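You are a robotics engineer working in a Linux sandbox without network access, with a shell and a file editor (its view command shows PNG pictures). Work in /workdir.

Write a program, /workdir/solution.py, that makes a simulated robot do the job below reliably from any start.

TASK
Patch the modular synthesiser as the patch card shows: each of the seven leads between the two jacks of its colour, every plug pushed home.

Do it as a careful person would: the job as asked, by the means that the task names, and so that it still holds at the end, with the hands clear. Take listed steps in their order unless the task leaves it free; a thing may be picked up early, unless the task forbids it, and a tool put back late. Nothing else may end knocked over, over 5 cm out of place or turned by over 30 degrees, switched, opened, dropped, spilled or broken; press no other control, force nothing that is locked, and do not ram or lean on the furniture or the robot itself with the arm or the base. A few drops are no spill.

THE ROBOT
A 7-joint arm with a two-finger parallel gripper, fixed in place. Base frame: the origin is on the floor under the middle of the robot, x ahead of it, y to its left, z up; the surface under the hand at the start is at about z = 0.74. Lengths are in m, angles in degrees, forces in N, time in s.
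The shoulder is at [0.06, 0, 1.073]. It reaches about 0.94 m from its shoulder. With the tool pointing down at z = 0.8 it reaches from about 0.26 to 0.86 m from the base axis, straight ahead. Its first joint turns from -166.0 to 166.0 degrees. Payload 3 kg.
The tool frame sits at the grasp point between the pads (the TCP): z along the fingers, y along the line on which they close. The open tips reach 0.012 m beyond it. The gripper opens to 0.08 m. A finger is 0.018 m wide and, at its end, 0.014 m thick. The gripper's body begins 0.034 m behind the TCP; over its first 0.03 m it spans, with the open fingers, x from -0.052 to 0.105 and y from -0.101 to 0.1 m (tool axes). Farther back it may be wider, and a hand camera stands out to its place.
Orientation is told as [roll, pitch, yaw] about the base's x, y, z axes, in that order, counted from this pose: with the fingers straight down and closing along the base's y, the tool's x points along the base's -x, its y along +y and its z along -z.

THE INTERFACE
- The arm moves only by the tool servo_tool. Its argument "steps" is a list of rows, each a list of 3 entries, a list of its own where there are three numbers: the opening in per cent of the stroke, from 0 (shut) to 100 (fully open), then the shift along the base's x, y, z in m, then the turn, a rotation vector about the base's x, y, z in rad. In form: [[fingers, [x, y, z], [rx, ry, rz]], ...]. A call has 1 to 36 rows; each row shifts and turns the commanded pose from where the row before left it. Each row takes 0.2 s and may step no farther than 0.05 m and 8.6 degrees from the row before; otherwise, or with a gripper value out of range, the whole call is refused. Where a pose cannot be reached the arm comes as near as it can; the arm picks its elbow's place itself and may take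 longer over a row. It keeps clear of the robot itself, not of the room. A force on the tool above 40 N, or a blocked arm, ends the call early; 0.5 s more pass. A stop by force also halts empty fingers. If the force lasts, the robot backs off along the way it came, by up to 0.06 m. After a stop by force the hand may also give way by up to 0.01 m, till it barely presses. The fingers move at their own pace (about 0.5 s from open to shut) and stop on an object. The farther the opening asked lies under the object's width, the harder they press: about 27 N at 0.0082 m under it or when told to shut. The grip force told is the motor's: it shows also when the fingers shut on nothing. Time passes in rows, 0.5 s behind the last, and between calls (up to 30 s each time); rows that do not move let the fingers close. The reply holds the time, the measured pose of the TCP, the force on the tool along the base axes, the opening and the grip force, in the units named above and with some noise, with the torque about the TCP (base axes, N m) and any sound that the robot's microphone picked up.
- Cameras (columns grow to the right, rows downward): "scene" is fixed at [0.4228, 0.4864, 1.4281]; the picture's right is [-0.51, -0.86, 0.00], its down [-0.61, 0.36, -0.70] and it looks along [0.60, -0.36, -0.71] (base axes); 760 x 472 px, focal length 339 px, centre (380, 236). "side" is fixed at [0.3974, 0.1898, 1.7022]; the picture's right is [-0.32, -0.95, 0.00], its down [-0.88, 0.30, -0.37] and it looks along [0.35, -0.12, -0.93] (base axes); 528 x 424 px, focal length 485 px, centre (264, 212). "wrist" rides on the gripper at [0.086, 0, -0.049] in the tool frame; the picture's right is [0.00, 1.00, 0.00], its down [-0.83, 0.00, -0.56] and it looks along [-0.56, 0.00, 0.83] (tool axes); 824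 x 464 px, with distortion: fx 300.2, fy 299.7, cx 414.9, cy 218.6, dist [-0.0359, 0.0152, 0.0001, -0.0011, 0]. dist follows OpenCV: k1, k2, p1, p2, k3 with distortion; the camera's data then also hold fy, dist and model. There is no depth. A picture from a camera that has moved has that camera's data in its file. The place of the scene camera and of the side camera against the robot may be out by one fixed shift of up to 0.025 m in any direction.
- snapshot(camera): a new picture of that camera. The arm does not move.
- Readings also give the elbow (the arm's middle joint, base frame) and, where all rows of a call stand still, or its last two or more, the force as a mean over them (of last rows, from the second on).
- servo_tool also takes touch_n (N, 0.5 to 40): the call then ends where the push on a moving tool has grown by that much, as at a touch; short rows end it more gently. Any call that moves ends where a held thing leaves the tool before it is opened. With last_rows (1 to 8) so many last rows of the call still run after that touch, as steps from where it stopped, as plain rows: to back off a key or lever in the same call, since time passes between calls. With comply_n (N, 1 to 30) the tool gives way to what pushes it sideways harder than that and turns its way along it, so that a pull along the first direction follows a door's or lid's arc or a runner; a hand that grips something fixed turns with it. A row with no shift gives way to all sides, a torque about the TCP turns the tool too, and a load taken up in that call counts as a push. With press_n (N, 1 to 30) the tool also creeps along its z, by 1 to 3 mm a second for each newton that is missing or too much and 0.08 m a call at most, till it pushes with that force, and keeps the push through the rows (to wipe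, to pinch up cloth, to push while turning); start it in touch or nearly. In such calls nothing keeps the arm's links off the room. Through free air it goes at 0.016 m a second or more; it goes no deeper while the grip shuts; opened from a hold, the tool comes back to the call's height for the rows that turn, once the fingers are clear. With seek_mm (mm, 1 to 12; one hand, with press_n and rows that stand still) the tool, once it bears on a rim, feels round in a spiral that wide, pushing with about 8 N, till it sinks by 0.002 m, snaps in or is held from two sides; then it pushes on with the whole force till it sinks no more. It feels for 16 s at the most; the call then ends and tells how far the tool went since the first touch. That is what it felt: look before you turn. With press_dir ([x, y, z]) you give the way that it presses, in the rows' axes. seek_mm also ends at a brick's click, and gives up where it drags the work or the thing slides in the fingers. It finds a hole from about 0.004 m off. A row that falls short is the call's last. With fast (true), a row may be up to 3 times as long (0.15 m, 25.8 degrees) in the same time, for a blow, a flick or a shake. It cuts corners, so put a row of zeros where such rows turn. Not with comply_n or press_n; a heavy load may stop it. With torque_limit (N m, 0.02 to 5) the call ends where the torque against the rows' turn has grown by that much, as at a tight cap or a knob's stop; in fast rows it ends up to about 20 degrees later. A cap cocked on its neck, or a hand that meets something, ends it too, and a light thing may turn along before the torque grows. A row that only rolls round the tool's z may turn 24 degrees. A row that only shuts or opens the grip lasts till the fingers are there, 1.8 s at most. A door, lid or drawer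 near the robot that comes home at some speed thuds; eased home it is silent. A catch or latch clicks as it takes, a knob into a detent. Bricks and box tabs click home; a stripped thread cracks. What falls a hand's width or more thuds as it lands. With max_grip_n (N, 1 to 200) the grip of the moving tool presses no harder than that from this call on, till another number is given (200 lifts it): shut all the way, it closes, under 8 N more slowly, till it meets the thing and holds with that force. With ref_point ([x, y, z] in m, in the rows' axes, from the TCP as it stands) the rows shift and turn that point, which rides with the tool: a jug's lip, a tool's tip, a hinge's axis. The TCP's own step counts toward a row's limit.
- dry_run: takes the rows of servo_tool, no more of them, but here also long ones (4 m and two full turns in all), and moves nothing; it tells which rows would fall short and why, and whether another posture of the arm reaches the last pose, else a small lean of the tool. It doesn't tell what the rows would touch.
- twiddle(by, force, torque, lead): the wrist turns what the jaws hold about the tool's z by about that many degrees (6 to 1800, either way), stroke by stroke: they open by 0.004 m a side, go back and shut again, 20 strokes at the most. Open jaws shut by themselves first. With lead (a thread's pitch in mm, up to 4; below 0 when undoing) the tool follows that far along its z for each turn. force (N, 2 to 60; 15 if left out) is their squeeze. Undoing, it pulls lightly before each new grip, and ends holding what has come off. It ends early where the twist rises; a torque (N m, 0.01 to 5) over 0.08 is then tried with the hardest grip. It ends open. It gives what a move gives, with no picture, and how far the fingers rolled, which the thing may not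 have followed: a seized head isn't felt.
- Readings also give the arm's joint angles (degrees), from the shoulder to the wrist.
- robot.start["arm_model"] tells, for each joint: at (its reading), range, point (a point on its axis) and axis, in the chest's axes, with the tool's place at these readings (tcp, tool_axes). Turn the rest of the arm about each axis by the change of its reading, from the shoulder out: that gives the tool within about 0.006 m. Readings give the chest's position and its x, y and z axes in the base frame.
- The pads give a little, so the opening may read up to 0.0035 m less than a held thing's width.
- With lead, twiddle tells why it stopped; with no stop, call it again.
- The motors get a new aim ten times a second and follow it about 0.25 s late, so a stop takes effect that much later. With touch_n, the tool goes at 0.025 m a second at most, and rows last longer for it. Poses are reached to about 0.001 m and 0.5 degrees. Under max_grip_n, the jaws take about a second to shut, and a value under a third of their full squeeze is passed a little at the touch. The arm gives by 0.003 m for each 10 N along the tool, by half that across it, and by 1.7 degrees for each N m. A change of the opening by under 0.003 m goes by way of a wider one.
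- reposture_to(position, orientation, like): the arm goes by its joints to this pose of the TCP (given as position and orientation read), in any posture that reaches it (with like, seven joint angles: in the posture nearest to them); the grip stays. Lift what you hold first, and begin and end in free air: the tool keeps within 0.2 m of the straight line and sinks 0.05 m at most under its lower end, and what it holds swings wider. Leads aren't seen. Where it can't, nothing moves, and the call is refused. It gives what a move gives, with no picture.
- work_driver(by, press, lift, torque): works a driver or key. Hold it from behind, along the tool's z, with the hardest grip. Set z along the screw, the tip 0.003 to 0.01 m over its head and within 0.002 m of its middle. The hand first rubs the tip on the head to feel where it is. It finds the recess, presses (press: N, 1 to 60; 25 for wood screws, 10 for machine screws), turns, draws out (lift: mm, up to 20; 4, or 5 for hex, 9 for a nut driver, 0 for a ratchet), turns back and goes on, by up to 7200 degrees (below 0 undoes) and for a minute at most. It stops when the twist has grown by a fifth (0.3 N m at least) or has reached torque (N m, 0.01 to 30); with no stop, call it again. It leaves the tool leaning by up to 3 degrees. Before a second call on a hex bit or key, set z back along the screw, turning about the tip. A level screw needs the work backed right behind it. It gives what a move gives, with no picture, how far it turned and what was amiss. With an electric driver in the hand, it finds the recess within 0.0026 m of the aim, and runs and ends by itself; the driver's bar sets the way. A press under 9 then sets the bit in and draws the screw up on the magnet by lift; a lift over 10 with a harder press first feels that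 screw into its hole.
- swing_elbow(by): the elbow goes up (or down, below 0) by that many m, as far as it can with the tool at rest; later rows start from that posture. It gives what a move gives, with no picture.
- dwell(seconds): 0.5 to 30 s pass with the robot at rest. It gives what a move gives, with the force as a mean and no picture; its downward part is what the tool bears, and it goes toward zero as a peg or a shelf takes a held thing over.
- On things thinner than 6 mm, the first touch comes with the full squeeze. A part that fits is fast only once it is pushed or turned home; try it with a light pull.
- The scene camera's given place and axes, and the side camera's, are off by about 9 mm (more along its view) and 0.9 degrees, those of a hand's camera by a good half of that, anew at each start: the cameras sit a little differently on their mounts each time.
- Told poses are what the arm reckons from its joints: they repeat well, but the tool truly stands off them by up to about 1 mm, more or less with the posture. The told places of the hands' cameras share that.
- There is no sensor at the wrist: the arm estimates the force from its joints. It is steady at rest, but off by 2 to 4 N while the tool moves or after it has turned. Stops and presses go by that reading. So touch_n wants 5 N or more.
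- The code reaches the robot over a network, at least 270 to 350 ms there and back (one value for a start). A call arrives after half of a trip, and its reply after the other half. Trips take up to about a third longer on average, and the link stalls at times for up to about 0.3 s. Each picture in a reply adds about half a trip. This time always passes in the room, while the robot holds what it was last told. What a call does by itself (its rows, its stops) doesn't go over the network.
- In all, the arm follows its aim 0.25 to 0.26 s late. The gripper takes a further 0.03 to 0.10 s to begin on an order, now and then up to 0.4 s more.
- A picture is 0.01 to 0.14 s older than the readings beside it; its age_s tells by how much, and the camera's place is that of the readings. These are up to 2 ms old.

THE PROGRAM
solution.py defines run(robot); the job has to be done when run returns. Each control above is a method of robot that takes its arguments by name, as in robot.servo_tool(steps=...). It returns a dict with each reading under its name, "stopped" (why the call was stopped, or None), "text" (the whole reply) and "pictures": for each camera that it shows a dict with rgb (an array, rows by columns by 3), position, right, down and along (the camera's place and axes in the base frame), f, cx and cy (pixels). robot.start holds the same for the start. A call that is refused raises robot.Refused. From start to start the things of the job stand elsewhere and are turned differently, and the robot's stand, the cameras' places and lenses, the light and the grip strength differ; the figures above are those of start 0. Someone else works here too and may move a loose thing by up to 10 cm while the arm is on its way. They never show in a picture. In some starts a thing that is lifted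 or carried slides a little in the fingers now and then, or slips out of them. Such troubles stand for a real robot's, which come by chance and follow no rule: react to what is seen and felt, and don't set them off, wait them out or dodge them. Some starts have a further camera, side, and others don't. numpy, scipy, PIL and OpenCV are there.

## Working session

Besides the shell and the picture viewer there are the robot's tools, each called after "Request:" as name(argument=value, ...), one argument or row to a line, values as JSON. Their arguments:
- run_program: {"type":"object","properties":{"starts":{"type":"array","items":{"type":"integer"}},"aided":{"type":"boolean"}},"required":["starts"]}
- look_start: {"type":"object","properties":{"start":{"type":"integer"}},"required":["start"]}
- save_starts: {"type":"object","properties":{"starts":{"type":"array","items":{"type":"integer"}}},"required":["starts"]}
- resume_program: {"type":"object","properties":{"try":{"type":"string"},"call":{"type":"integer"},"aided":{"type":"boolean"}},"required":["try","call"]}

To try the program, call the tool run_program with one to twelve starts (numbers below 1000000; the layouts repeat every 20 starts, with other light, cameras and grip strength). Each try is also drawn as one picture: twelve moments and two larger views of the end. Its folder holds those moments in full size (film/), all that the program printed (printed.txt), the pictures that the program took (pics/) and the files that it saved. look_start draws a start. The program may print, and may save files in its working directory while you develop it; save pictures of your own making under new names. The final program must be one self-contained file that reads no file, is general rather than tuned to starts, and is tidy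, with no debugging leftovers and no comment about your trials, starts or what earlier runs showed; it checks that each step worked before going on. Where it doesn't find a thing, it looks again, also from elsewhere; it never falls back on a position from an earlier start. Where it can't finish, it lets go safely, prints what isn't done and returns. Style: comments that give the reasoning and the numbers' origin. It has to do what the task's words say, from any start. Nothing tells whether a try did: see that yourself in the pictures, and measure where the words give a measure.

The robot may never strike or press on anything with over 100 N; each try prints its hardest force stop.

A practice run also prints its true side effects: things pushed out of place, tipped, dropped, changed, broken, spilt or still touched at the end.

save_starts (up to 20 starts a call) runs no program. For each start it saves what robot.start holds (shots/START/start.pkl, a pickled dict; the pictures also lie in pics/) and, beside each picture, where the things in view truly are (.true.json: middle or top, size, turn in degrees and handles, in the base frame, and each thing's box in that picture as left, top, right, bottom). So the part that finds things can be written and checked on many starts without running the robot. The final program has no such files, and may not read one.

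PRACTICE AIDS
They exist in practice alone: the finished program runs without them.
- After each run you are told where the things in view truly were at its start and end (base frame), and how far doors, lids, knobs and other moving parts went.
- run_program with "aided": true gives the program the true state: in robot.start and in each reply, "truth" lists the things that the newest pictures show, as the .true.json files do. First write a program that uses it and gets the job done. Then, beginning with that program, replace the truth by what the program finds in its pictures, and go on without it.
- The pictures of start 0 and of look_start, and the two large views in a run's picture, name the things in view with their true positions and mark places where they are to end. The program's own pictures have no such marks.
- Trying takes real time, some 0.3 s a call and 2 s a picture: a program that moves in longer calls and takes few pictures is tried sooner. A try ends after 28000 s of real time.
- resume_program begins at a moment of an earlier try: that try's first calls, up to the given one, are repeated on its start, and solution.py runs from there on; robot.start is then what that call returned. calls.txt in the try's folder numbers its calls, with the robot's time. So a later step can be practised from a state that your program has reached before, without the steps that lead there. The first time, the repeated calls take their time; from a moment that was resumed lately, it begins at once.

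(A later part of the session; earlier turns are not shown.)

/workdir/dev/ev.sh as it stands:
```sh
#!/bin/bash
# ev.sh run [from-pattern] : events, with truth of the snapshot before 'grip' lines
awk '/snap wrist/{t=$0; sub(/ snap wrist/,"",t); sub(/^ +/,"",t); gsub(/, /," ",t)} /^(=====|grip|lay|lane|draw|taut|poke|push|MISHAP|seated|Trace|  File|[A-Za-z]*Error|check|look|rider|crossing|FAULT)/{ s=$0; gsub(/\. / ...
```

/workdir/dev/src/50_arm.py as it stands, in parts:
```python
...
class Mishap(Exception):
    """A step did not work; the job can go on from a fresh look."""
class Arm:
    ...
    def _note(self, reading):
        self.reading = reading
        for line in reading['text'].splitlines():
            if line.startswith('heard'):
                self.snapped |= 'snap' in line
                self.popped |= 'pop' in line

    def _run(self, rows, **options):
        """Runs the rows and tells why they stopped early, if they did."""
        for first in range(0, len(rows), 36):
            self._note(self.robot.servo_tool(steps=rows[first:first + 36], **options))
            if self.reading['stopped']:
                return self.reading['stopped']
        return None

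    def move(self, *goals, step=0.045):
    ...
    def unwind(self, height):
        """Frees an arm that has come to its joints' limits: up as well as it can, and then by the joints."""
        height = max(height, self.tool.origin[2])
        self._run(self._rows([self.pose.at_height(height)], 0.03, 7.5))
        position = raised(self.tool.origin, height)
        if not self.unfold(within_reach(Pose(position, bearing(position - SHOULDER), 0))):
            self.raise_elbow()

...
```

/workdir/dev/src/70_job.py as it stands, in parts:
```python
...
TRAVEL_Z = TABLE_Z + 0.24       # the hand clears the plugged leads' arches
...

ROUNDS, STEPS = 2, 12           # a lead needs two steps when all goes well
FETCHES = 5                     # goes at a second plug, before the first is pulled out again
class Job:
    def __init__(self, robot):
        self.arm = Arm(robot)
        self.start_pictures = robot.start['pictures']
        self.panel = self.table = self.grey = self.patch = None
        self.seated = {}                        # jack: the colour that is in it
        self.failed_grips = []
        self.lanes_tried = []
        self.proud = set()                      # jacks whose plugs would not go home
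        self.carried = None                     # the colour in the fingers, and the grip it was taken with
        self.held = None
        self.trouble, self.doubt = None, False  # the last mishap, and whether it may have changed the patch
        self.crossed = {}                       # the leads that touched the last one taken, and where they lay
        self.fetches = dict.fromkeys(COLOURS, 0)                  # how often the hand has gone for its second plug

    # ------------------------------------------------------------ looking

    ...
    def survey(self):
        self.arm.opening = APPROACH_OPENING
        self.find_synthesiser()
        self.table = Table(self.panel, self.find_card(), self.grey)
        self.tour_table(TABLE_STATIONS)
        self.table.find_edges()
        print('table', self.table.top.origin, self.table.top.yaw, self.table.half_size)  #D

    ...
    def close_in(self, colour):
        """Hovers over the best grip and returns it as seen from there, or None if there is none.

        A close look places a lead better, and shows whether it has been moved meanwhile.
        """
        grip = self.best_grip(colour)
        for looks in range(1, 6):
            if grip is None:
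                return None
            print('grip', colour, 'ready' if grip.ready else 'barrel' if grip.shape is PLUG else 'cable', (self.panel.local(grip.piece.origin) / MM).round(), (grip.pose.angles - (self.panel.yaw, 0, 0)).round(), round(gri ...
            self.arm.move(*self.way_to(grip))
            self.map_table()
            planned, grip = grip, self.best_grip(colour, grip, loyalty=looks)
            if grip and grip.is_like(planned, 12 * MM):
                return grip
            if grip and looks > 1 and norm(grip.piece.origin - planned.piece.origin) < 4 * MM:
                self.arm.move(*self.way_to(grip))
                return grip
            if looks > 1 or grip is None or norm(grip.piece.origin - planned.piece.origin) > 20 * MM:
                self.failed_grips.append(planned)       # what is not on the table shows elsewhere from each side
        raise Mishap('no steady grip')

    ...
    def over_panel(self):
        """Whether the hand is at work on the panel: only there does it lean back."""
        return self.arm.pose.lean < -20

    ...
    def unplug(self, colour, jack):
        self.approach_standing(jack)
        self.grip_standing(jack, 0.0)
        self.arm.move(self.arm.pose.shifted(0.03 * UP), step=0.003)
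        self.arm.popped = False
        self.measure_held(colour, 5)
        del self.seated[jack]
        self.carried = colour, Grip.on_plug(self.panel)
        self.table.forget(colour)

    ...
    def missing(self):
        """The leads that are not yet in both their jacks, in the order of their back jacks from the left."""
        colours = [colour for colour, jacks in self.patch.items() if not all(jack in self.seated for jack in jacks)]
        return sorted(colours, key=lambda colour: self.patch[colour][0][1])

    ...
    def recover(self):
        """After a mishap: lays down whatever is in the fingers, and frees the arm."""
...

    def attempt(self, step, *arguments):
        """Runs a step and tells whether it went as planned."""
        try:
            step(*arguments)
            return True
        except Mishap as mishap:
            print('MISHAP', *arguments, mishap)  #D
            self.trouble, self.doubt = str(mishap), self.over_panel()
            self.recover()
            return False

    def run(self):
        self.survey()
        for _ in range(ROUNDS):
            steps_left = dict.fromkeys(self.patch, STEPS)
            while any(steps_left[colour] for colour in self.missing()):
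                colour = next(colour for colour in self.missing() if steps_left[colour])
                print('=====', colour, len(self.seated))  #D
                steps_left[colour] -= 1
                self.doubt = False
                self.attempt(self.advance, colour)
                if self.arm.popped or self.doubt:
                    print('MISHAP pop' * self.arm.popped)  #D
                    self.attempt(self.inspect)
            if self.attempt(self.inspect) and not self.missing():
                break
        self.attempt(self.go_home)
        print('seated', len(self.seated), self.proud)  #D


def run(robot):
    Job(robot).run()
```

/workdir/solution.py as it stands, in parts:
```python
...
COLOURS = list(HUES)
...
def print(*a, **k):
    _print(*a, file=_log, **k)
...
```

```bash
cd /workdir/dev; python3 - <<'E'
import re
p='src/70_job.py'; s=open(p).read()
old=s[s.index("    def attempt(self, step"):]
new='''    def attempt(self, step, *arguments):
        """Runs a step and tells whether it went as planned."""
        try:
            step(*arguments)
            return True
        except Mishap as mishap:
            print('MISHAP', *arguments, mishap)  #D
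            self.trouble = str(mishap)
            self.disturbed |= self.over_panel()
            self.recover()
            return False

    def patch_leads(self):
        """Works through the missing leads, each till it is in or has had its share of steps."""
        steps_left = dict.fromkeys(self.patch, STEPS)
        while any(steps_left[colour] for colour in self.missing()):
            colour = next(colour for colour in self.missing() if steps_left[colour])
            print('=====', colour, len(self.seated))  #D
            self.attempt(self.advance, colour)
            # A lead that shows no grip may be under others, and will be free when those are in.
            steps_left[colour] = max(0, steps_left[colour] - 1) if self.searches[colour] < 2 else 0
            if self.arm.popped or self.disturbed:
                print('MISHAP pop' * self.arm.popped)  #D
                self.attempt(self.inspect)
        self.searches = dict.fromkeys(COLOURS, 0)

    def run(self):
        for _ in range(2):
            try:
                self.survey()
                break
            except Mishap as mishap:
                print('MISHAP survey', mishap)  #D
                self.trouble = str(mishap)
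                self.arm.unwind(TRAVEL_Z)
        else:
            print(f'Not done: no lead is patched, because {self.trouble}.')
            return
        for _ in range(ROUNDS):
            self.patch_leads()
            checked = self.attempt(self.inspect)
            if checked and not self.missing():
                break
        self.attempt(self.go_home)
        self.report(checked)

    def report(self, checked):
        faults = [f'the {colour} lead is not in both its jacks' for colour in self.missing()]
        faults += [f'a {self.seated[jack]} plug is not fully home' for jack in self.proud if jack in self.seated]
        faults += ['the last look at the plugs failed'] * (not checked)
        print('seated', len(self.seated), self.proud)  #D
        if faults:
            print(f"Not done: {'; '.join(faults)}. The last trouble: {self.trouble}.")
        else:
            print('All seven leads are patched as the card shows, and every plug is home.')


def run(robot):
    Job(robot).run()
'''
s=s.replace(old,new)
s=s.replace("""        self.trouble, self.doubt = None, False  # the last mishap, and whether it may have changed the patch
""","""        self.trouble = 'none'                   # the last mishap
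        self.disturbed = False                  # whether one may have changed the patch since it was last inspected
""")
s=s.replace("""        self.fetches = dict.fromkeys(COLOURS, 0)                  # how often the hand has gone for its second plug
""","""        self.fetches = dict.fromkeys(COLOURS, 0)                  # how often the hand has gone for its second plug
        self.searches = dict.fromkeys(COLOURS, 0)                 # how often it has been sought in vain
""")
s=s.replace("""        if grip is None:
            raise Mishap('the lead is not in sight, or not within reach')
""","""        if grip is None:
            self.searches[colour] += 1
            raise Mishap(f'the {colour} lead is not in sight, or not within reach')
""")
s=s.replace("""        self.arm.popped = False
        for pushes_left in (2, 1, 0):""","""        self.arm.popped = self.disturbed = False
        for pushes_left in (2, 1, 0):""")
s=s.replace("ROUNDS, STEPS = 2, 12 ","ROUNDS, STEPS = 3, 12 ")
open(p,'w').write(s)
p='src/50_arm.py'; s=open(p).read()
s=s.replace("""            self._note(self.robot.servo_tool(steps=rows[first:first + 36], **options))
            if self.reading['stopped']:""","""            try:
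                self._note(self.robot.servo_tool(steps=rows[first:first + 36], **options))
            except self.robot.Refused as refusal:
                return f'the move was refused ({refusal})'
            if self.reading['stopped']:""")
open(p,'w').write(s)
E
./build.sh && tail -60 ../solution.py | head -10
```

```text
        else:
            print('All seven leads are patched as the card shows, and every plug is home.')


def run(robot):
    Job(robot).run()


# ---- development wrapper
import pickle as _pickle, time as _time, traceback as _tb
```

Request:
run_program(
  starts=[27,30,32,33,35,36,37,38,23,26,31,34],
  aided=true,
)

```text
start 27: the program ran to its end; ended at 1328 s after 705 calls; force stops 0; side effects: none; picture: runs/026_start27/film.png
truly, at the start (base frame, m): red modular lead middle [0.811, 0.373, 0.743]; red patch plug middle [0.825, 0.266, 0.745], turned 39.0 degrees; red patch plug middle [0.865, 0.279, 0.745], turned 173.0 degrees; blue modular lead middle [0.802, 0.257, 0.743]; blue patch plug middle [0.786, 0.164, 0.745], turned -15.0 degrees; blue patch plug middle [0.825, 0.148, 0.745], turned 151.0 degrees; pink modular lead middle [0.631, 0.386, 0.743]; pink patch plug middle [0.624, 0.277, 0.745], turned 18.0 degrees; pink patch plug middle [0.666, 0.283, 0.745], turned 167.0 degrees; yellow modular lead middle [0.487, 0.219, 0.743]; yellow patch plug middle [0.506, 0.112, 0.745], turned 32.0 degrees; yellow patch plug middle [0.545, 0.128, 0.745], turned 86.0 degrees; green modular lead middle [0.767, -0.354, 0.743]; green patch plug middle [0.769, -0.246, 0.745], turned 162.0 degrees; green patch plug middle [0.81, -0.255, 0.745], turned 11.0 degrees; orange modular lead middle [0.763, -0.2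, 0.743]
truly, at the end (base frame, m): red modular lead middle [0.626, 0.141, 0.82]; red patch plug middle [0.617, 0.173, 0.801], turned -134.0 degrees; red patch plug middle [0.658, 0.064, 0.801], turned 7.0 degrees; blue modular lead middle [0.676, 0.082, 0.85]; blue patch plug middle [0.625, 0.061, 0.801], turned -147.0 degrees; blue patch plug middle [0.662, 0.008, 0.801], turned -157.0 degrees; pink modular lead middle [0.692, -0.135, 0.817]; pink patch plug middle [0.671, -0.131, 0.801], turned -145.0 degrees; pink patch plug middle [0.634, -0.078, 0.801], turned 32.0 degrees; yellow modular lead middle [0.69, 0.096, 0.827]; yellow patch plug middle [0.621, 0.117, 0.801], turned -152.0 degrees; yellow patch plug middle [0.66, 0.036, 0.801], turned -45.0 degrees; green modular lead middle [0.692, 0.045, 0.843]; green patch plug middle [0.664, -0.02, 0.801], turned -6.0 degrees; green patch plug middle [0.622, 0.089, 0.801], turned 27.0 degrees; orange modular lead middle [0.63, 0.074, 0.84]
seated 14 set()
END wall 2074 calls 705

start 30: the program ran to its end; ended at 2763 s after 1496 calls; force stops 1, the hardest at 40 N; side effects: none; picture: runs/026_start30/film.png
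truly, at the start (base frame, m): red modular lead middle [0.782, -0.239, 0.743]; red patch plug middle [0.709, -0.324, 0.745], turned 108.0 degrees; red patch plug middle [0.748, -0.336, 0.745], turned 151.0 degrees; blue modular lead middle [0.789, -0.15, 0.744]; blue patch plug middle [0.706, -0.219, 0.745], turned -41.0 degrees; blue patch plug middle [0.733, -0.243, 0.745], turned -41.0 degrees; pink modular lead middle [0.766, -0.095, 0.743]; pink patch plug middle [0.662, -0.141, 0.745], turned 1.0 degrees; pink patch plug middle [0.69, -0.16, 0.745], turned -49.0 degrees; yellow modular lead middle [0.637, -0.021, 0.743]; yellow patch plug middle [0.557, -0.095, 0.745], turned -26.0 degrees; yellow patch plug middle [0.591, -0.12, 0.745], turned 29.0 degrees; green modular lead middle [0.422, -0.718, 0.743]; green patch plug middle [0.508, -0.653, 0.745], turned 103.0 degrees; green patch plug middle [0.527, -0.69, 0.745], turned -40.0 degrees; orange modular lead middle [0.258, -0.619, 0.743]
truly, at the end (base frame, m): red modular lead middle [0.553, -0.227, 0.815]; red patch plug middle [0.579, -0.202, 0.801], turned -173.0 degrees; red patch plug middle [0.524, -0.306, 0.802], turned -43.0 degrees; blue modular lead middle [0.53, -0.348, 0.832]; blue patch plug middle [0.5, -0.282, 0.801], turned 168.0 degrees; blue patch plug middle [0.484, -0.346, 0.802], turned 165.0 degrees; pink modular lead middle [0.447, -0.44, 0.834]; pink patch plug middle [0.401, -0.381, 0.801], turned -180.0 degrees; pink patch plug middle [0.386, -0.445, 0.801], turned -56.0 degrees; yellow modular lead middle [0.569, -0.308, 0.825]; yellow patch plug middle [0.54, -0.243, 0.801], turned 129.0 degrees; yellow patch plug middle [0.504, -0.326, 0.801], turned -73.0 degrees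; green modular lead middle [0.536, -0.341, 0.843]; green patch plug middle [0.52, -0.262, 0.801], turned -48.0 degrees; green patch plug middle [0.465, -0.366, 0.801], turned -67.0 degrees; orange modular lead middle [0.526, -0.329, 0.848]
MISHAP orange the fingers came down on something
MISHAP orange the fingers came down on something
MISHAP orange no steady grip
MISHAP orange no steady grip
MISHAP orange no steady grip
MISHAP orange the fingers came down on something
MISHAP orange the hand cannot lean far enough over the jack
MISHAP in recover the arm fell short
MISHAP in recover the arm fell short
MISHAP in recover the arm fell short
MISHAP the arm fell short
MISHAP in recover the arm fell short
MISHAP orange stopped in row 4: END wall 3724 calls 1486

start 32: the program ran to its end; ended at 1046 s after 570 calls; force stops 0; side effects: none; picture: runs/026_start32/film.png
truly, at the start (base frame, m): red modular lead middle [0.755, 0.375, 0.744]; red patch plug middle [0.789, 0.273, 0.745], turned 30.0 degrees; red patch plug middle [0.826, 0.292, 0.745], turned 32.0 degrees; blue modular lead middle [0.683, 0.405, 0.743]; blue patch plug middle [0.664, 0.298, 0.745], turned 10.0 degrees; blue patch plug middle [0.702, 0.299, 0.745], turned 170.0 degrees; pink modular lead middle [0.593, 0.371, 0.743]; pink patch plug middle [0.567, 0.266, 0.745], turned 7.0 degrees; pink patch plug middle [0.609, 0.264, 0.745], turned 157.0 degrees; yellow modular lead middle [0.347, 0.211, 0.743]; yellow patch plug middle [0.396, 0.114, 0.745], turned 48.0 degrees; yellow patch plug middle [0.429, 0.139, 0.745], turned 103.0 degrees; green modular lead middle [0.753, -0.342, 0.743]; green patch plug middle [0.718, -0.239, 0.745], turned 175.0 degrees; green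 patch plug middle [0.759, -0.233, 0.745], turned 32.0 degrees; orange modular lead middle [0.659, -0.334, 0.743]
truly, at the end (base frame, m): red modular lead middle [0.623, 0.118, 0.831]; red patch plug middle [0.557, 0.149, 0.801], turned -139.0 degrees; red patch plug middle [0.619, 0.05, 0.802], turned 52.0 degrees; blue modular lead middle [0.647, -0.006, 0.825]; blue patch plug middle [0.586, 0.041, 0.802], turned -137.0 degrees; blue patch plug middle [0.634, -0.004, 0.802], turned 8.0 degrees; pink modular lead middle [0.68, -0.147, 0.811]; pink patch plug middle [0.624, -0.094, 0.801], turned -133.0 degrees; pink patch plug middle [0.671, -0.139, 0.802], turned 6.0 degrees; yellow modular lead middle [0.645, 0.09, 0.846]; yellow patch plug middle [0.627, 0.023, 0.801], turned 168.0 degrees; yellow patch plug middle [0.572, 0.095, 0.801], turned -153.0 degrees; green modular lead middle [0.653, 0.044, 0.851]; green patch plug middle [0.579, 0.068, 0.802], turned 31.0 degrees; green patch plug middle [0.642, -0.031, 0.801], turned 17.0 degrees; orange modular lead middle [0.637, 0.046, 0.861]
seated 14 set()
END wall 1595 calls 570

start 33: the program ran to its end; ended at 1151 s after 600 calls; force stops 0; side effects: none; picture: runs/026_start33/film.png
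truly, at the start (base frame, m): red modular lead middle [0.806, 0.334, 0.743]; blue modular lead middle [0.723, 0.353, 0.743]; blue patch plug middle [0.702, 0.247, 0.745], turned 10.0 degrees; blue patch plug middle [0.744, 0.247, 0.745], turned 160.0 degrees; pink modular lead middle [0.619, 0.393, 0.743]; pink patch plug middle [0.608, 0.285, 0.745], turned 15.0 degrees; pink patch plug middle [0.649, 0.289, 0.745], turned 165.0 degrees; yellow modular lead middle [0.492, 0.325, 0.743]; yellow patch plug middle [0.522, 0.22, 0.745], turned 37.0 degrees; yellow patch plug middle [0.559, 0.239, 0.745], turned 92.0 degrees; green modular lead middle [0.784, -0.348, 0.745]; green patch plug middle [0.825, -0.242, 0.745], turned 142.0 degrees; green patch plug middle [0.862, -0.277, 0.745], turned -30.0 degrees; orange modular lead middle [0.753, -0.351, 0.743]; orange patch plug middle [0.684, -0.266, 0.745], turned 169.0 degrees; orange patch plug middle [0.721, -0.247, 0.745], turned 34.0 degrees
truly, at the end (base frame, m): red modular lead middle [0.704, 0.115, 0.822]; red patch plug middle [0.647, 0.171, 0.802], turned 179.0 degrees; red patch plug middle [0.666, 0.055, 0.801], turned -26.0 degrees; blue modular lead middle [0.662, -0.021, 0.822]; blue patch plug middle [0.632, 0.06, 0.801], turned -162.0 degrees; blue patch plug middle [0.658, 0.0, 0.801], turned 4.0 degrees; pink modular lead middle [0.65, -0.152, 0.81]; pink patch plug middle [0.639, -0.139, 0.801], turned -179.0 degrees; pink patch plug middle [0.613, -0.079, 0.801], turned 17.0 degrees; yellow modular lead middle [0.702, 0.081, 0.827]; yellow patch plug middle [0.64, 0.115, 0.801], turned -167.0 degrees; yellow patch plug middle [0.662, 0.027, 0.801], turned 169.0 degrees; green modular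 lead middle [0.696, 0.036, 0.85]; green patch plug middle [0.636, 0.087, 0.801], turned -1.0 degrees; green patch plug middle [0.654, -0.028, 0.801], turned -14.0 degrees; orange modular lead middle [0.682, 0.043, 0.858]
seated 14 set()
END wall 1598 calls 600

start 35: the program ran to its end; ended at 1278 s after 667 calls; force stops 0; side effects: none; picture: runs/026_start35/film.png
truly, at the start (base frame, m): red modular lead middle [0.871, -0.175, 0.743]; red patch plug middle [0.819, -0.27, 0.745], turned 139.0 degrees; red patch plug middle [0.859, -0.283, 0.745], turned 144.0 degrees; blue modular lead middle [0.803, -0.119, 0.743]; blue patch plug middle [0.732, -0.202, 0.745], turned -94.0 degrees; blue patch plug middle [0.769, -0.223, 0.745], turned 142.0 degrees; pink modular lead middle [0.765, -0.117, 0.744]; pink patch plug middle [0.656, -0.132, 0.745], turned -71.0 degrees; pink patch plug middle [0.672, -0.17, 0.745], turned -70.0 degrees; yellow modular lead middle [0.638, -0.023, 0.743]; yellow patch plug middle [0.548, -0.084, 0.745], turned -34.0 degrees; yellow patch plug middle [0.578, -0.114, 0.745], turned 20.0 degrees; green modular lead middle [0.401, -0.694, 0.743]; green patch plug middle [0.441, -0.593, 0.745], turned 134.0 degrees; green patch plug middle [0.476, -0.616, 0.745], turned -8.0 degrees; orange modular lead middle [0.276, -0.61, 0.743]
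truly, at the end (base frame, m): red modular lead middle [0.576, -0.239, 0.812]; red patch plug middle [0.6, -0.22, 0.801], turned 176.0 degrees; red patch plug middle [0.552, -0.326, 0.802], turned -85.0 degrees; blue modular lead middle [0.571, -0.366, 0.837]; blue patch plug middle [0.515, -0.369, 0.801], turned 159.0 degrees; blue patch plug middle [0.526, -0.304, 0.801], turned 147.0 degrees; pink modular lead middle [0.478, -0.468, 0.827]; pink patch plug middle [0.423, -0.474, 0.802], turned 143.0 degrees; pink patch plug middle [0.434, -0.41, 0.801], turned -28.0 degrees; yellow modular lead middle [0.592, -0.33, 0.82]; yellow patch plug middle [0.563, -0.262, 0.802], turned 159.0 degrees; yellow patch plug middle [0.533, -0.348, 0.801], turned 139.0 degrees; green modular lead middle [0.567, -0.359, 0.851]; green patch plug middle [0.544, -0.283, 0.802], turned -23.0 degrees; green patch plug middle [0.497, -0.39, 0.801], turned -38.0 degrees; orange modular lead middle [0.558, -0.345, 0.858]
MISHAP purple the fingers did not get the lead alone
seated 14 set()
END wall 1754 calls 667

start 36: the program ran to its end; ended at 1093 s after 590 calls; force stops 0; side effects: none; picture: runs/026_start36/film.png
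truly, at the start (base frame, m): red modular lead middle [0.81, -0.379, 0.743]; red patch plug middle [0.722, -0.444, 0.745], turned 110.0 degrees; red patch plug middle [0.753, -0.472, 0.745], turned 117.0 degrees; blue modular lead middle [0.702, -0.393, 0.743]; blue patch plug middle [0.601, -0.434, 0.745], turned -47.0 degrees; blue patch plug middle [0.624, -0.469, 0.745], turned 105.0 degrees; pink modular lead middle [0.655, -0.217, 0.743]; pink patch plug middle [0.554, -0.256, 0.745], turned -48.0 degrees; pink patch plug middle [0.576, -0.291, 0.745], turned 102.0 degrees; yellow modular lead middle [0.546, -0.08, 0.743]; yellow patch plug middle [0.498, -0.177, 0.745], turned -5.0 degrees; yellow patch plug middle [0.538, -0.188, 0.745], turned 49.0 degrees; green modular lead middle [0.296, -0.733, 0.743]; green patch plug middle [0.371, -0.657, 0.745], turned 92.0 degrees; green patch plug middle [0.398, -0.689, 0.745], turned 47.0 degrees; orange modular lead middle [0.2, -0.745, 0.743]
truly, at the end (base frame, m): red modular lead middle [0.506, -0.4, 0.831]; red patch plug middle [0.505, -0.324, 0.802], turned -50.0 degrees; red patch plug middle [0.434, -0.416, 0.801], turned -85.0 degrees; blue modular lead middle [0.437, -0.463, 0.848]; blue patch plug middle [0.388, -0.448, 0.802], turned 132.0 degrees; blue patch plug middle [0.414, -0.389, 0.801], turned 136.0 degrees; pink modular lead middle [0.332, -0.532, 0.85]; pink patch plug middle [0.273, -0.529, 0.801], turned 85.0 degrees; pink patch plug middle [0.3, -0.469, 0.802], turned 156.0 degrees; yellow modular lead middle [0.482, -0.429, 0.841]; yellow patch plug middle [0.46, -0.356, 0.801], turned 155.0 degrees; yellow patch plug middle [0.41, -0.432, 0.801], turned 140.0 degrees; green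 modular lead middle [0.44, -0.45, 0.853]; green patch plug middle [0.437, -0.373, 0.802], turned -36.0 degrees; green patch plug middle [0.365, -0.465, 0.801], turned -21.0 degrees; orange modular lead middle [0.395, -0.408, 0.839]
MISHAP green the fingers came down on something
MISHAP green the fingers came down on something
MISHAP orange the fingers did not get the lead alone
MISHAP draped
seated 14 set()
END wall 1587 calls 590

start 37: the program ran to its end; ended at 1575 s after 810 calls; force stops 0; side effects: none; picture: runs/026_start37/film.png
truly, at the start (base frame, m): red modular lead middle [0.824, 0.301, 0.743]; red patch plug middle [0.836, 0.193, 0.745], turned 174.0 degrees; red patch plug middle [0.876, 0.206, 0.745], turned 179.0 degrees; blue modular lead middle [0.741, 0.354, 0.743]; blue patch plug middle [0.714, 0.249, 0.745], turned 6.0 degrees; blue patch plug middle [0.755, 0.246, 0.745], turned 159.0 degrees; pink modular lead middle [0.596, 0.274, 0.743]; pink patch plug middle [0.562, 0.169, 0.745], turned 9.0 degrees; pink patch plug middle [0.603, 0.171, 0.745], turned 173.0 degrees; yellow modular lead middle [0.555, 0.345, 0.743]; yellow patch plug middle [0.515, 0.244, 0.745], turned 1.0 degrees; yellow patch plug middle [0.557, 0.237, 0.745], turned 57.0 degrees; green modular lead middle [0.79, -0.392, 0.743]; green patch plug middle [0.762, -0.287, 0.745], turned 171.0 degrees; green patch plug middle [0.803, -0.284, 0.745], turned 29.0 degrees; orange modular lead middle [0.642, -0.369, 0.743]
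truly, at the end (base frame, m): red modular lead middle [0.705, 0.096, 0.864]; red patch plug middle [0.689, 0.123, 0.801], turned -151.0 degrees; red patch plug middle [0.713, 0.008, 0.801], turned -108.0 degrees; blue modular lead middle [0.749, -0.009, 0.825]; blue patch plug middle [0.68, 0.011, 0.801], turned -155.0 degrees; blue patch plug middle [0.709, -0.048, 0.801], turned -45.0 degrees; pink modular lead middle [0.73, -0.151, 0.877]; pink patch plug middle [0.668, -0.128, 0.801], turned -171.0 degrees; pink patch plug middle [0.698, -0.187, 0.801], turned 65.0 degrees; yellow modular lead middle [0.75, 0.038, 0.825]; yellow patch plug middle [0.684, 0.067, 0.801], turned -152.0 degrees; yellow patch plug middle [0.711, -0.02, 0.801], turned 146.0 degrees; green modular lead middle [0.745, -0.007, 0.848]; green patch plug middle [0.682, 0.039, 0.801], turned 11.0 degrees; green patch plug middle [0.707, -0.075, 0.801], turned -22.0 degrees; orange modular lead middle [0.726, -0.002, 0.862]
MISHAP yellow no steady grip
MISHAP yellow no steady grip
MISHAP yellow no steady grip
MISHAP orange no steady grip
MISHAP orange no steady grip
MISHAP in recover the arm fell short
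MISHAP orange no steady grip
MISHAP purple the plug has slid between the pads
seated 14 set()
END wall 2086 calls 810

start 38: the program ran to its end; ended at 1021 s after 535 calls; force stops 0; side effects: none; picture: runs/026_start38/film.png
truly, at the start (base frame, m): red modular lead middle [0.737, 0.332, 0.743]; red patch plug middle [0.74, 0.223, 0.745], turned 63.0 degrees; red patch plug middle [0.781, 0.232, 0.745], turned 146.0 degrees; blue modular lead middle [0.763, 0.247, 0.744]; blue patch plug middle [0.734, 0.147, 0.745], turned 0.0 degrees; blue patch plug middle [0.776, 0.139, 0.745], turned 88.0 degrees; pink modular lead middle [0.653, 0.358, 0.743]; pink patch plug middle [0.604, 0.262, 0.745], turned -5.0 degrees; pink patch plug middle [0.644, 0.25, 0.745], turned 141.0 degrees; yellow modular lead middle [0.408, 0.258, 0.743]; yellow patch plug middle [0.427, 0.151, 0.745], turned 32.0 degrees; yellow patch plug middle [0.466, 0.166, 0.745], turned 86.0 degrees; green modular lead middle [0.715, -0.31, 0.743]; green patch plug middle [0.734, -0.203, 0.745], turned 145.0 degrees; green patch plug middle [0.773, -0.218, 0.745], turned 3.0 degrees; orange modular lead middle [0.619, -0.373, 0.743]
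truly, at the end (base frame, m): red modular lead middle [0.649, 0.128, 0.831]; red patch plug middle [0.613, 0.065, 0.801], turned 155.0 degrees; red patch plug middle [0.588, 0.179, 0.801], turned -165.0 degrees; blue modular lead middle [0.648, 0.052, 0.844]; blue patch plug middle [0.608, 0.009, 0.801], turned -172.0 degrees; blue patch plug middle [0.579, 0.067, 0.801], turned 177.0 degrees; pink modular lead middle [0.601, -0.14, 0.81]; pink patch plug middle [0.567, -0.072, 0.801], turned -153.0 degrees; pink patch plug middle [0.597, -0.131, 0.801], turned -18.0 degrees; yellow modular lead middle [0.653, 0.09, 0.839]; yellow patch plug middle [0.584, 0.123, 0.801], turned -165.0 degrees; yellow patch plug middle [0.61, 0.037, 0.801], turned -168.0 degrees; green modular lead middle [0.643, 0.05, 0.853]; green patch plug middle [0.581, 0.095, 0.801], turned 10.0 degrees; green patch plug middle [0.606, -0.019, 0.801], turned 28.0 degrees; orange modular lead middle [0.627, 0.054, 0.861]
MISHAP orange the fingers did not get the lead alone
MISHAP orange the fingers came down on something
seated 14 set()
END wall 1433 calls 535

start 23: the program ran to its end; ended at 1274 s after 707 calls; force stops 0; side effects: none; picture: runs/026_start23/film.png
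truly, at the start (base frame, m): red modular lead middle [0.747, 0.428, 0.743]; red patch plug middle [0.754, 0.32, 0.745], turned 172.0 degrees; red patch plug middle [0.795, 0.331, 0.745], turned 176.0 degrees; blue modular lead middle [0.663, 0.418, 0.743]; blue patch plug middle [0.649, 0.31, 0.745], turned 14.0 degrees; blue patch plug middle [0.691, 0.313, 0.745], turned 163.0 degrees; pink modular lead middle [0.571, 0.34, 0.743]; pink patch plug middle [0.518, 0.245, 0.745], turned -8.0 degrees; pink patch plug middle [0.558, 0.232, 0.745], turned 141.0 degrees; yellow modular lead middle [0.432, 0.279, 0.743]; yellow patch plug middle [0.394, 0.177, 0.745], turned 1.0 degrees; yellow patch plug middle [0.436, 0.171, 0.745], turned 56.0 degrees; green modular lead middle [0.724, -0.3, 0.744]; green patch plug middle [0.731, -0.191, 0.745], turned 164.0 degrees; green patch plug middle [0.771, -0.202, 0.745], turned -12.0 degrees; orange modular lead middle [0.699, -0.311, 0.744]
truly, at the end (base frame, m): red modular lead middle [0.682, 0.161, 0.823]; red patch plug middle [0.62, 0.213, 0.801], turned -143.0 degrees; red patch plug middle [0.66, 0.103, 0.802], turned -131.0 degrees; blue modular lead middle [0.618, 0.098, 0.826]; blue patch plug middle [0.626, 0.101, 0.801], turned -143.0 degrees; blue patch plug middle [0.663, 0.047, 0.802], turned -164.0 degrees; pink modular lead middle [0.705, -0.043, 0.844]; pink patch plug middle [0.672, -0.093, 0.802], turned 19.0 degrees; pink patch plug middle [0.634, -0.039, 0.801], turned -38.0 degrees; yellow modular lead middle [0.693, 0.133, 0.825]; yellow patch plug middle [0.623, 0.157, 0.801], turned -166.0 degrees; yellow patch plug middle [0.662, 0.075, 0.802], turned -37.0 degrees; green modular lead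 middle [0.613, 0.09, 0.821]; green patch plug middle [0.625, 0.129, 0.803], turned 15.0 degrees; green patch plug middle [0.665, 0.019, 0.801], turned -13.0 degrees; orange modular lead middle [0.66, 0.081, 0.846]
MISHAP blue the plug has slid between the pads
MISHAP blue the fingers did not get the lead alone
MISHAP draped
MISHAP purple no plug stands out between the pads
MISHAP pink the fingers did not get the standing plug
seated 14 set()
END wall 1945 calls 707

start 26: the program ran to its end; ended at 1131 s after 624 calls; force stops 0; side effects: none; picture: runs/026_start26/film.png
truly, at the start (base frame, m): red modular lead middle [0.815, 0.29, 0.743]; red patch plug middle [0.788, 0.185, 0.745], turned 153.0 degrees; red patch plug middle [0.829, 0.183, 0.745], turned 158.0 degrees; blue modular lead middle [0.736, 0.276, 0.743]; blue patch plug middle [0.7, 0.174, 0.745], turned 2.0 degrees; blue patch plug middle [0.741, 0.168, 0.745], turned 151.0 degrees; pink modular lead middle [0.573, 0.211, 0.743]; pink patch plug middle [0.528, 0.112, 0.745], turned -3.0 degrees; pink patch plug middle [0.569, 0.102, 0.745], turned 146.0 degrees; yellow modular lead middle [0.406, 0.213, 0.743]; yellow patch plug middle [0.431, 0.108, 0.745], turned 35.0 degrees; yellow patch plug middle [0.469, 0.125, 0.745], turned 89.0 degrees; green modular lead middle [0.744, -0.413, 0.745]; green patch plug middle [0.795, -0.315, 0.745], turned -38.0 degrees; green patch plug middle [0.826, -0.345, 0.745], turned -41.0 degrees; orange modular lead middle [0.721, -0.421, 0.745]
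truly, at the end (base frame, m): red modular lead middle [0.712, 0.027, 0.837]; red patch plug middle [0.695, -0.047, 0.801], turned 170.0 degrees; red patch plug middle [0.638, 0.055, 0.802], turned -164.0 degrees; blue modular lead middle [0.734, -0.052, 0.837]; blue patch plug middle [0.662, -0.054, 0.801], turned -136.0 degrees; blue patch plug middle [0.707, -0.102, 0.801], turned 166.0 degrees; pink modular lead middle [0.762, -0.218, 0.836]; pink patch plug middle [0.691, -0.191, 0.801], turned -148.0 degrees; pink patch plug middle [0.736, -0.239, 0.801], turned -147.0 degrees; yellow modular lead middle [0.723, -0.008, 0.846]; yellow patch plug middle [0.701, -0.075, 0.801], turned 163.0 degrees; yellow patch plug middle [0.65, 0.0, 0.801], turned -159.0 degrees; green modular lead middle [0.731, -0.057, 0.849]; green patch plug middle [0.656, -0.027, 0.801], turned 21.0 degrees; green patch plug middle [0.712, -0.129, 0.801], turned 24.0 degrees; orange modular lead middle [0.713, -0.053, 0.86]
MISHAP purple the plug has slid between the pads
MISHAP pink no plug stands out between the pads
seated 14 set()
END wall 1634 calls 624

start 31: the program ran to its end; ended at 1613 s after 835 calls; force stops 1, the hardest at 40 N; side effects: none; picture: runs/026_start31/film.png
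truly, at the start (base frame, m): red modular lead middle [0.805, 0.28, 0.744]; red patch plug middle [0.825, 0.179, 0.745], turned -156.0 degrees; red patch plug middle [0.869, 0.187, 0.745], turned -154.0 degrees; blue modular lead middle [0.796, 0.332, 0.744]; blue patch plug middle [0.741, 0.237, 0.745], turned -70.0 degrees; blue patch plug middle [0.777, 0.228, 0.745], turned -69.0 degrees; pink modular lead middle [0.696, 0.332, 0.743]; pink patch plug middle [0.65, 0.233, 0.745], turned -4.0 degrees; pink patch plug middle [0.69, 0.223, 0.745], turned 146.0 degrees; yellow modular lead middle [0.435, 0.249, 0.743]; yellow patch plug middle [0.446, 0.141, 0.745], turned 28.0 degrees; yellow patch plug middle [0.486, 0.154, 0.745], turned 82.0 degrees; green modular lead middle [0.776, -0.369, 0.743]; green patch plug middle [0.754, -0.262, 0.745], turned 167.0 degrees; green patch plug middle [0.796, -0.262, 0.745], turned 25.0 degrees; orange modular lead middle [0.624, -0.381, 0.743]
truly, at the end (base frame, m): red modular lead middle [0.69, 0.074, 0.832]; red patch plug middle [0.653, 0.009, 0.801], turned 147.0 degrees; red patch plug middle [0.628, 0.123, 0.801], turned 173.0 degrees; blue modular lead middle [0.687, 0.004, 0.85]; blue patch plug middle [0.649, -0.047, 0.801], turned 150.0 degrees; blue patch plug middle [0.619, 0.011, 0.801], turned -178.0 degrees; pink modular lead middle [0.678, -0.147, 0.852]; pink patch plug middle [0.608, -0.128, 0.801], turned -152.0 degrees; pink patch plug middle [0.637, -0.187, 0.801], turned -57.0 degrees; yellow modular lead middle [0.692, 0.034, 0.842]; yellow patch plug middle [0.651, -0.019, 0.801], turned 150.0 degrees; yellow patch plug middle [0.624, 0.067, 0.801], turned -165.0 degrees; green modular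 lead middle [0.683, -0.008, 0.856]; green patch plug middle [0.621, 0.039, 0.801], turned 13.0 degrees; green patch plug middle [0.646, -0.075, 0.801], turned -10.0 degrees; orange modular lead middle [0.669, -0.001, 0.861]
MISHAP pink no steady grip
seated 14 set()
END wall 2109 calls 835

start 34: the program ran to its end; ended at 1193 s after 658 calls; force stops 0; side effects: none; picture: runs/026_start34/film.png
truly, at the start (base frame, m): red modular lead middle [0.834, 0.249, 0.743]; red patch plug middle [0.807, 0.144, 0.745], turned 153.0 degrees; red patch plug middle [0.848, 0.141, 0.745], turned 158.0 degrees; blue modular lead middle [0.744, 0.304, 0.743]; blue patch plug middle [0.733, 0.196, 0.745], turned 16.0 degrees; blue patch plug middle [0.775, 0.2, 0.745], turned 166.0 degrees; pink modular lead middle [0.553, 0.202, 0.743]; pink patch plug middle [0.502, 0.107, 0.745], turned -7.0 degrees; pink patch plug middle [0.542, 0.094, 0.745], turned 143.0 degrees; yellow modular lead middle [0.626, 0.334, 0.742]; yellow patch plug middle [0.613, 0.226, 0.745], turned 9.0 degrees; yellow patch plug middle [0.655, 0.229, 0.745], turned 175.0 degrees; green modular lead middle [0.762, -0.435, 0.743]; green patch plug middle [0.768, -0.327, 0.745], turned 153.0 degrees; green patch plug middle [0.809, -0.337, 0.745], turned 10.0 degrees; orange modular lead middle [0.689, -0.474, 0.743]
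truly, at the end (base frame, m): red modular lead middle [0.725, 0.023, 0.831]; red patch plug middle [0.649, 0.063, 0.801], turned -139.0 degrees; red patch plug middle [0.692, -0.046, 0.801], turned -102.0 degrees; blue modular lead middle [0.732, -0.054, 0.848]; blue patch plug middle [0.697, -0.101, 0.801], turned -163.0 degrees; blue patch plug middle [0.659, -0.049, 0.801], turned -165.0 degrees; pink modular lead middle [0.72, -0.251, 0.809]; pink patch plug middle [0.671, -0.188, 0.801], turned -135.0 degrees; pink patch plug middle [0.71, -0.241, 0.801], turned 16.0 degrees; yellow modular lead middle [0.726, -0.015, 0.837]; yellow patch plug middle [0.695, -0.073, 0.801], turned 152.0 degrees; yellow patch plug middle [0.654, 0.007, 0.802], turned -173.0 degrees; green modular lead middle [0.726, -0.057, 0.856]; green patch plug middle [0.656, -0.021, 0.801], turned 25.0 degrees; green patch plug middle [0.7, -0.129, 0.801], turned -27.0 degrees; orange modular lead middle [0.71, -0.054, 0.861]
MISHAP red the fingers did not get the lead alone
seated 14 set()
END wall 1634 calls 658
```

```bash
cd /workdir; grep -h "^check\|^seated" runs/026_start*/log.txt | cut -c1-120; for d in runs/026_start*; do echo $d $(grep -c "" $d/log.txt) $(grep "^check" $d/log.txt | tail -1); done; dev/ev.sh 026_start30 "===== orange" | cut -c1-170 | head -120
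```

```text
check 0.5 -1.5 - - 1.0 -1.5 - - - -0.5 - - - -
check 0.5 -1.5 -0.5 -1.5 1.0 -1.5 0.5 0.0 1.0 -1.0 0.5 -1.0 - -
check 0.5 -1.0 0.0 -1.0 1.5 -1.0 0.5 0.5 1.0 -0.5 1.0 -0.5 1.5 -0.5
seated 14 set()
check 0.5 -1.0 0.0 0.5 0.5 -1.0 0.5 0.0 0.5 -0.5 - -0.5 - -
check 0.5 -1.0 0.0 0.0 0.5 -1.0 0.5 -0.5 0.5 -0.5 1.0 0.0 1.0 0.0
seated 14 set()
check 0.5 -0.5 0.0 -1.0 0.5 -1.0 0.5 -0.5 0.5 -0.5 1.0 -0.5 0.5 0.0
seated 14 set()
check 0.5 -1.5 - -1.5 0.0 -1.5 0.0 -1.0 0.5 -0.5 1.0 -0.5 0.5 -0.5
check 0.5 -1.0 - - 0.0 -1.5 0.0 -1.0 1.0 -0.5 1.0 -0.5 0.5 -0.5
check 0.5 -1.0 - -1.0 0.0 -1.0 0.0 -1.0 1.0 -0.5 1.0 -0.5 0.5 -0.5
check 0.5 -1.0 - - 0.0 -1.0 0.0 -0.5 1.0 -0.5 1.0 -0.5 0.5 -0.5
check 1.0 -1.0 - - 0.0 -1.0 0.0 -0.5 1.0 -0.5 1.0 -0.5 0.5 -0.5
check 0.5 -1.0 - - 0.0 -1.5 0.0 -1.0 1.0 -1.0 1.0 -1.0 0.5 -0.5
check 0.5 -1.0 0.0 -0.5 0.0 -1.0 0.5 -1.0 1.0 -0.5 1.0 -0.5 0.5 -0.5
seated 14 set()
check 0.0 -1.0 0.0 -1.0 0.0 -1.5 0.5 -0.5 0.5 -0.5 0.5 0.0 - 0.0
check 0.0 -1.0 0.0 -1.0 0.0 -1.5 0.5 -0.5 0.5 -0.5 0.5 0.0 0.5 -0.5
seated 14 set()
check 0.5 -1.0 -0.5 0.0 0.0 -1.5 0.0 0.0 0.5 -0.5 0.0 -1.0 1.0 -0.5
seated 14 set()
check 0.0 -0.5 -0.5 -1.5 -0.5 -1.5 0.0 -1.0 0.0 -1.0 0.5 -1.0 0.5 -0.5
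seated 14 set()
check 0.5 -1.0 0.0 -1.0 1.0 0.0 1.0 -0.5 1.0 -0.5 1.5 -0.5 1.0 0.0
seated 14 set()
check 1.0 -1.0 0.5 0.0 0.5 0.5 1.0 0.0 1.0 -0.5 1.5 0.0 1.5 -0.5
seated 14 set()
check 0.0 0.0 -0.5 -0.5 0.0 -1.0 0.5 0.0 1.0 -0.5 1.0 -0.5 0.5 0.5
seated 14 set()
check 1.0 -1.0 0.5 -0.5 1.0 -1.0 1.0 -0.5 1.0 -0.5 - - - -
check 0.5 -1.0 0.0 -1.0 1.0 -1.0 1.0 -0.5 1.0 -0.5 1.0 0.0 1.5 0.0
seated 14 set()
check 0.5 -1.0 0.0 0.0 0.5 -1.0 0.5 -0.5 0.5 0.0 1.0 -0.5 0.5 0.0
seated 14 set()
runs/026_start23 932 check 0.5 -1.0 0.0 -1.0 1.5 -1.0 0.5 0.5 1.0 -0.5 1.0 -0.5 1.5 -0.5
runs/026_start26 804 check 0.5 -1.0 0.0 0.0 0.5 -1.0 0.5 -0.5 0.5 -0.5 1.0 0.0 1.0 0.0
runs/026_start27 927 check 0.5 -0.5 0.0 -1.0 0.5 -1.0 0.5 -0.5 0.5 -0.5 1.0 -0.5 0.5 0.0
runs/026_start30 1950 check 0.5 -1.0 0.0 -0.5 0.0 -1.0 0.5 -1.0 1.0 -0.5 1.0 -0.5 0.5 -0.5
runs/026_start31 1065 check 0.0 -1.0 0.0 -1.0 0.0 -1.5 0.5 -0.5 0.5 -0.5 0.5 0.0 0.5 -0.5
runs/026_start32 743 check 0.5 -1.0 -0.5 0.0 0.0 -1.5 0.0 0.0 0.5 -0.5 0.0 -1.0 1.0 -0.5
runs/026_start33 765 check 0.0 -0.5 -0.5 -1.5 -0.5 -1.5 0.0 -1.0 0.0 -1.0 0.5 -1.0 0.5 -0.5
runs/026_start34 850 check 0.5 -1.0 0.0 -1.0 1.0 0.0 1.0 -0.5 1.0 -0.5 1.5 -0.5 1.0 0.0
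runs/026_start35 852 check 1.0 -1.0 0.5 0.0 0.5 0.5 1.0 0.0 1.0 -0.5 1.5 0.0 1.5 -0.5
runs/026_start36 763 check 0.0 0.0 -0.5 -0.5 0.0 -1.0 0.5 0.0 1.0 -0.5 1.0 -0.5 0.5 0.5
runs/026_start37 1054 check 0.5 -1.0 0.0 -1.0 1.0 -1.0 1.0 -0.5 1.0 -0.5 1.0 0.0 1.5 0.0
runs/026_start38 691 check 0.5 -1.0 0.0 0.0 0.5 -1.0 0.5 -0.5 0.5 0.0 1.0 -0.5 0.5 0.0
===== orange 8
grip orange cable [309 37 -45] [-86 0 0] 6.6 | #326 
crossing set()
lay [ 270 -234 -46] 75 0.5
===== orange 8
grip orange barrel [ 91 -139 -45] [ 58 0 -10] 4.7 | #346 
crossing set()
lay [ 270 -234 -46] 75 0.5
===== orange 8
grip orange ready [ 269 -233 -45] [64 45 0] 0.3 | #364 
crossing set()
lane [-153 -261 -46] -7
poke 0 0 7.1 3 0 | #379 
push 0 snap 0.4 9 0.2
===== orange 9
grip orange cable [-208 -49 -46] [80 30 0] 10.9 | #389 
grip orange cable [-227 -35 -46] [71 30 0] 12.4 | #392 
grip orange cable [-233 -52 -46] [-61 0 0] 10.9 | #395 
look orange
grip orange cable [-241 -37 -46] [75 15 0] 14.4 | #410 
grip orange cable [-252 -48 -46] [57 15 0] 12.4 | #413 
grip orange cable [-245 -39 -46] [42 30 0] 15.2 | #416 
MISHAP orange the fingers came down on something | #419 
===== orange 9
grip orange cable [-238 -22 -46] [90 30 0] 20.4 | #426 
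grip orange cable [-249 -53 -46] [57 30 0] 8.7 | #429 
grip orange cable [-233 -46 -46] [80 15 0] 12.4 | #432 
grip orange cable [-245 -47 -46] [84 15 0] 11.0 | #435 
MISHAP orange the fingers came down on something | #438 
===== orange 9
grip orange barrel [-225 6 -45] [-75 -15 0] 5.9 | #445 
grip orange cable [-217 69 -45] [-15 30 0] 28.4 | #448 
grip orange cable [-210 -1 -45] [108 30 0] 7.6 | #451 
grip orange ready [-172 -118 -46] [138 45 0] 0.8 | #454 
grip orange cable [-222 -129 -46] [13 0 0] 7.2 | #457 
MISHAP orange no steady grip | #460 
===== orange 9
grip orange barrel [-226 6 -45] [125 30 10] 8.4 | #465 
grip orange ready [-125 -132 -46] [138 45 0] 0.8 | #468 
grip orange barrel [-201 -153 -46] [17 0 0] 3.6 | #471 
grip orange cable [-234 26 -45] [107 30 0] 8.2 | #474 
grip orange ready [-138 -132 -46] [126 30 0] 2.9 | #477 
MISHAP orange no steady grip | #480 
===== orange 9
grip orange barrel [-225 6 -45] [126 30 10] 6.9 | #485 
grip orange ready [-225 -82 -46] [181 45 0] 2.0 | #488 
grip orange barrel [-201 -151 -46] [ 16 -15 0] 3.9 | #491 
grip orange cable [-209 -125 -46] [ 17 -15 0] 8.5 | #494 
grip orange cable [-205 42 -45] [97 30 0] 8.6 | #497 
MISHAP orange no steady grip | #500 
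===== orange 9
lane [-205 -248 -46] -21
poke 0 0 0.8 5 9 | #518 
poke 0 -2.2 0.4 -2 9 | #523 
poke 0 2.2 0.2 -1 9 | #528 
poke 1.9 -1.1 0.3 0 9 | #533 
poke -1.9 -1.1 0.4 0 11 | #538 
poke 1.9 1.1 0.2 3 10 | #543 
poke -1.9 1.1 -0.3 1 9 | #548 
poke 0 -4.4 6.1 5 10 | #553 
push 0 - 2.9 10 -0.2
push 2 snap -0.2 15 -0.2
===== orange 9
grip orange cable [-223 -7 -45] [122 30 0] 9.0 | #565 
crossing {'pink'}
draw [-126 -263 -46] [124 30 0]
===== orange 9
grip orange cable [-248 -75 -46] [59 30 0] 11.1 | #583 
grip orange cable [-234 -61 -46] [-63 -15 0] 11.7 | #586 
MISHAP orange the fingers came down on something | #589 
===== orange 9
grip orange cable [-246 -76 -46] [67 15 0] 10.2 | #597 
grip orange cable [-240 -77 -46] [-56 15 0] 13.6 | #600 
grip orange cable [-227 -58 -46] [83 30 0] 13.4 | #603 
crossing set()
draw [-126 -263 -46] [89 30 0]
===== purple 9
grip purple ready [ 248 -105 -45] [-81 45 0] 0.4 | #623 
crossing set()
lane [ -13 -261 -46] -7
poke 0 0 6.3 4 0 | #639 
push 0 snap 0.3 11 -0.3
===== purple 10
grip purple ready [ -37 -201 -46] [ 3 30 0] 1.0 | #649 
crossing set()
poke 0 0 -0.4 5 9 | #662 
poke 0 -2.2 4.6 4 9 | #667 
push 0 snap 1.4 7 -0.2
===== pink 11
grip pink barrel [-258 -23 -46] [45 30 0] 6.6 | #680 [-256 -23 -46] t90 [-262 0 -45] t90
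crossing set()
lay [ 270 -168 -46] 105 0.7
===== pink 11
grip pink ready [ 266 -164 -45] [100 45 0] 1.0 | #698 [264 -163 -44] t86 [-68 -242 -46] t90
crossing set()
lane [ 71 -261 -46] -7
poke 0 0 6.3 7 0 | #713 [98 -42 53] t1 [71 -94 -36] t58
push 0 snap 1.0 11 0.1
===== pink 12
look pink
===== pink 12
lane [ 19 -248 -46] -21
poke 0 0 6.7 2 1 | #749 [97 -43 53] t0 [16 -199 -45] t85
push 0 - 2.5 9 -0.2
push 2 snap 0.5 12 0.2
===== pink 12
grip pink ready [ 14 -197 -46] [ 5 30 0] 1.0 | #760 [98 -42 11] t1 [15 -198 -46] t90
crossing set()
poke 0 0 3.4 10 15 | #773 [98 -43 11] t0 [151 -4 65] t15
push 0 - 2.7 11 -0.5
push 2 snap 0.6 17 -0.3
check 0.5 -1.5 - -1.5 0.0 -1.5 0.0 -1.0 0.5 -0.5 1.0 -0.5 0.5 -0.5
===== orange 13
grip orange cable [-233 -79 -46] [72 15 0] 13.1 | #794 
crossing set()
draw [-126 -263 -46] [69 15 0]
===== orange 13
look orange
===== orange 13
lane [ -99 -261 -46] 7
```

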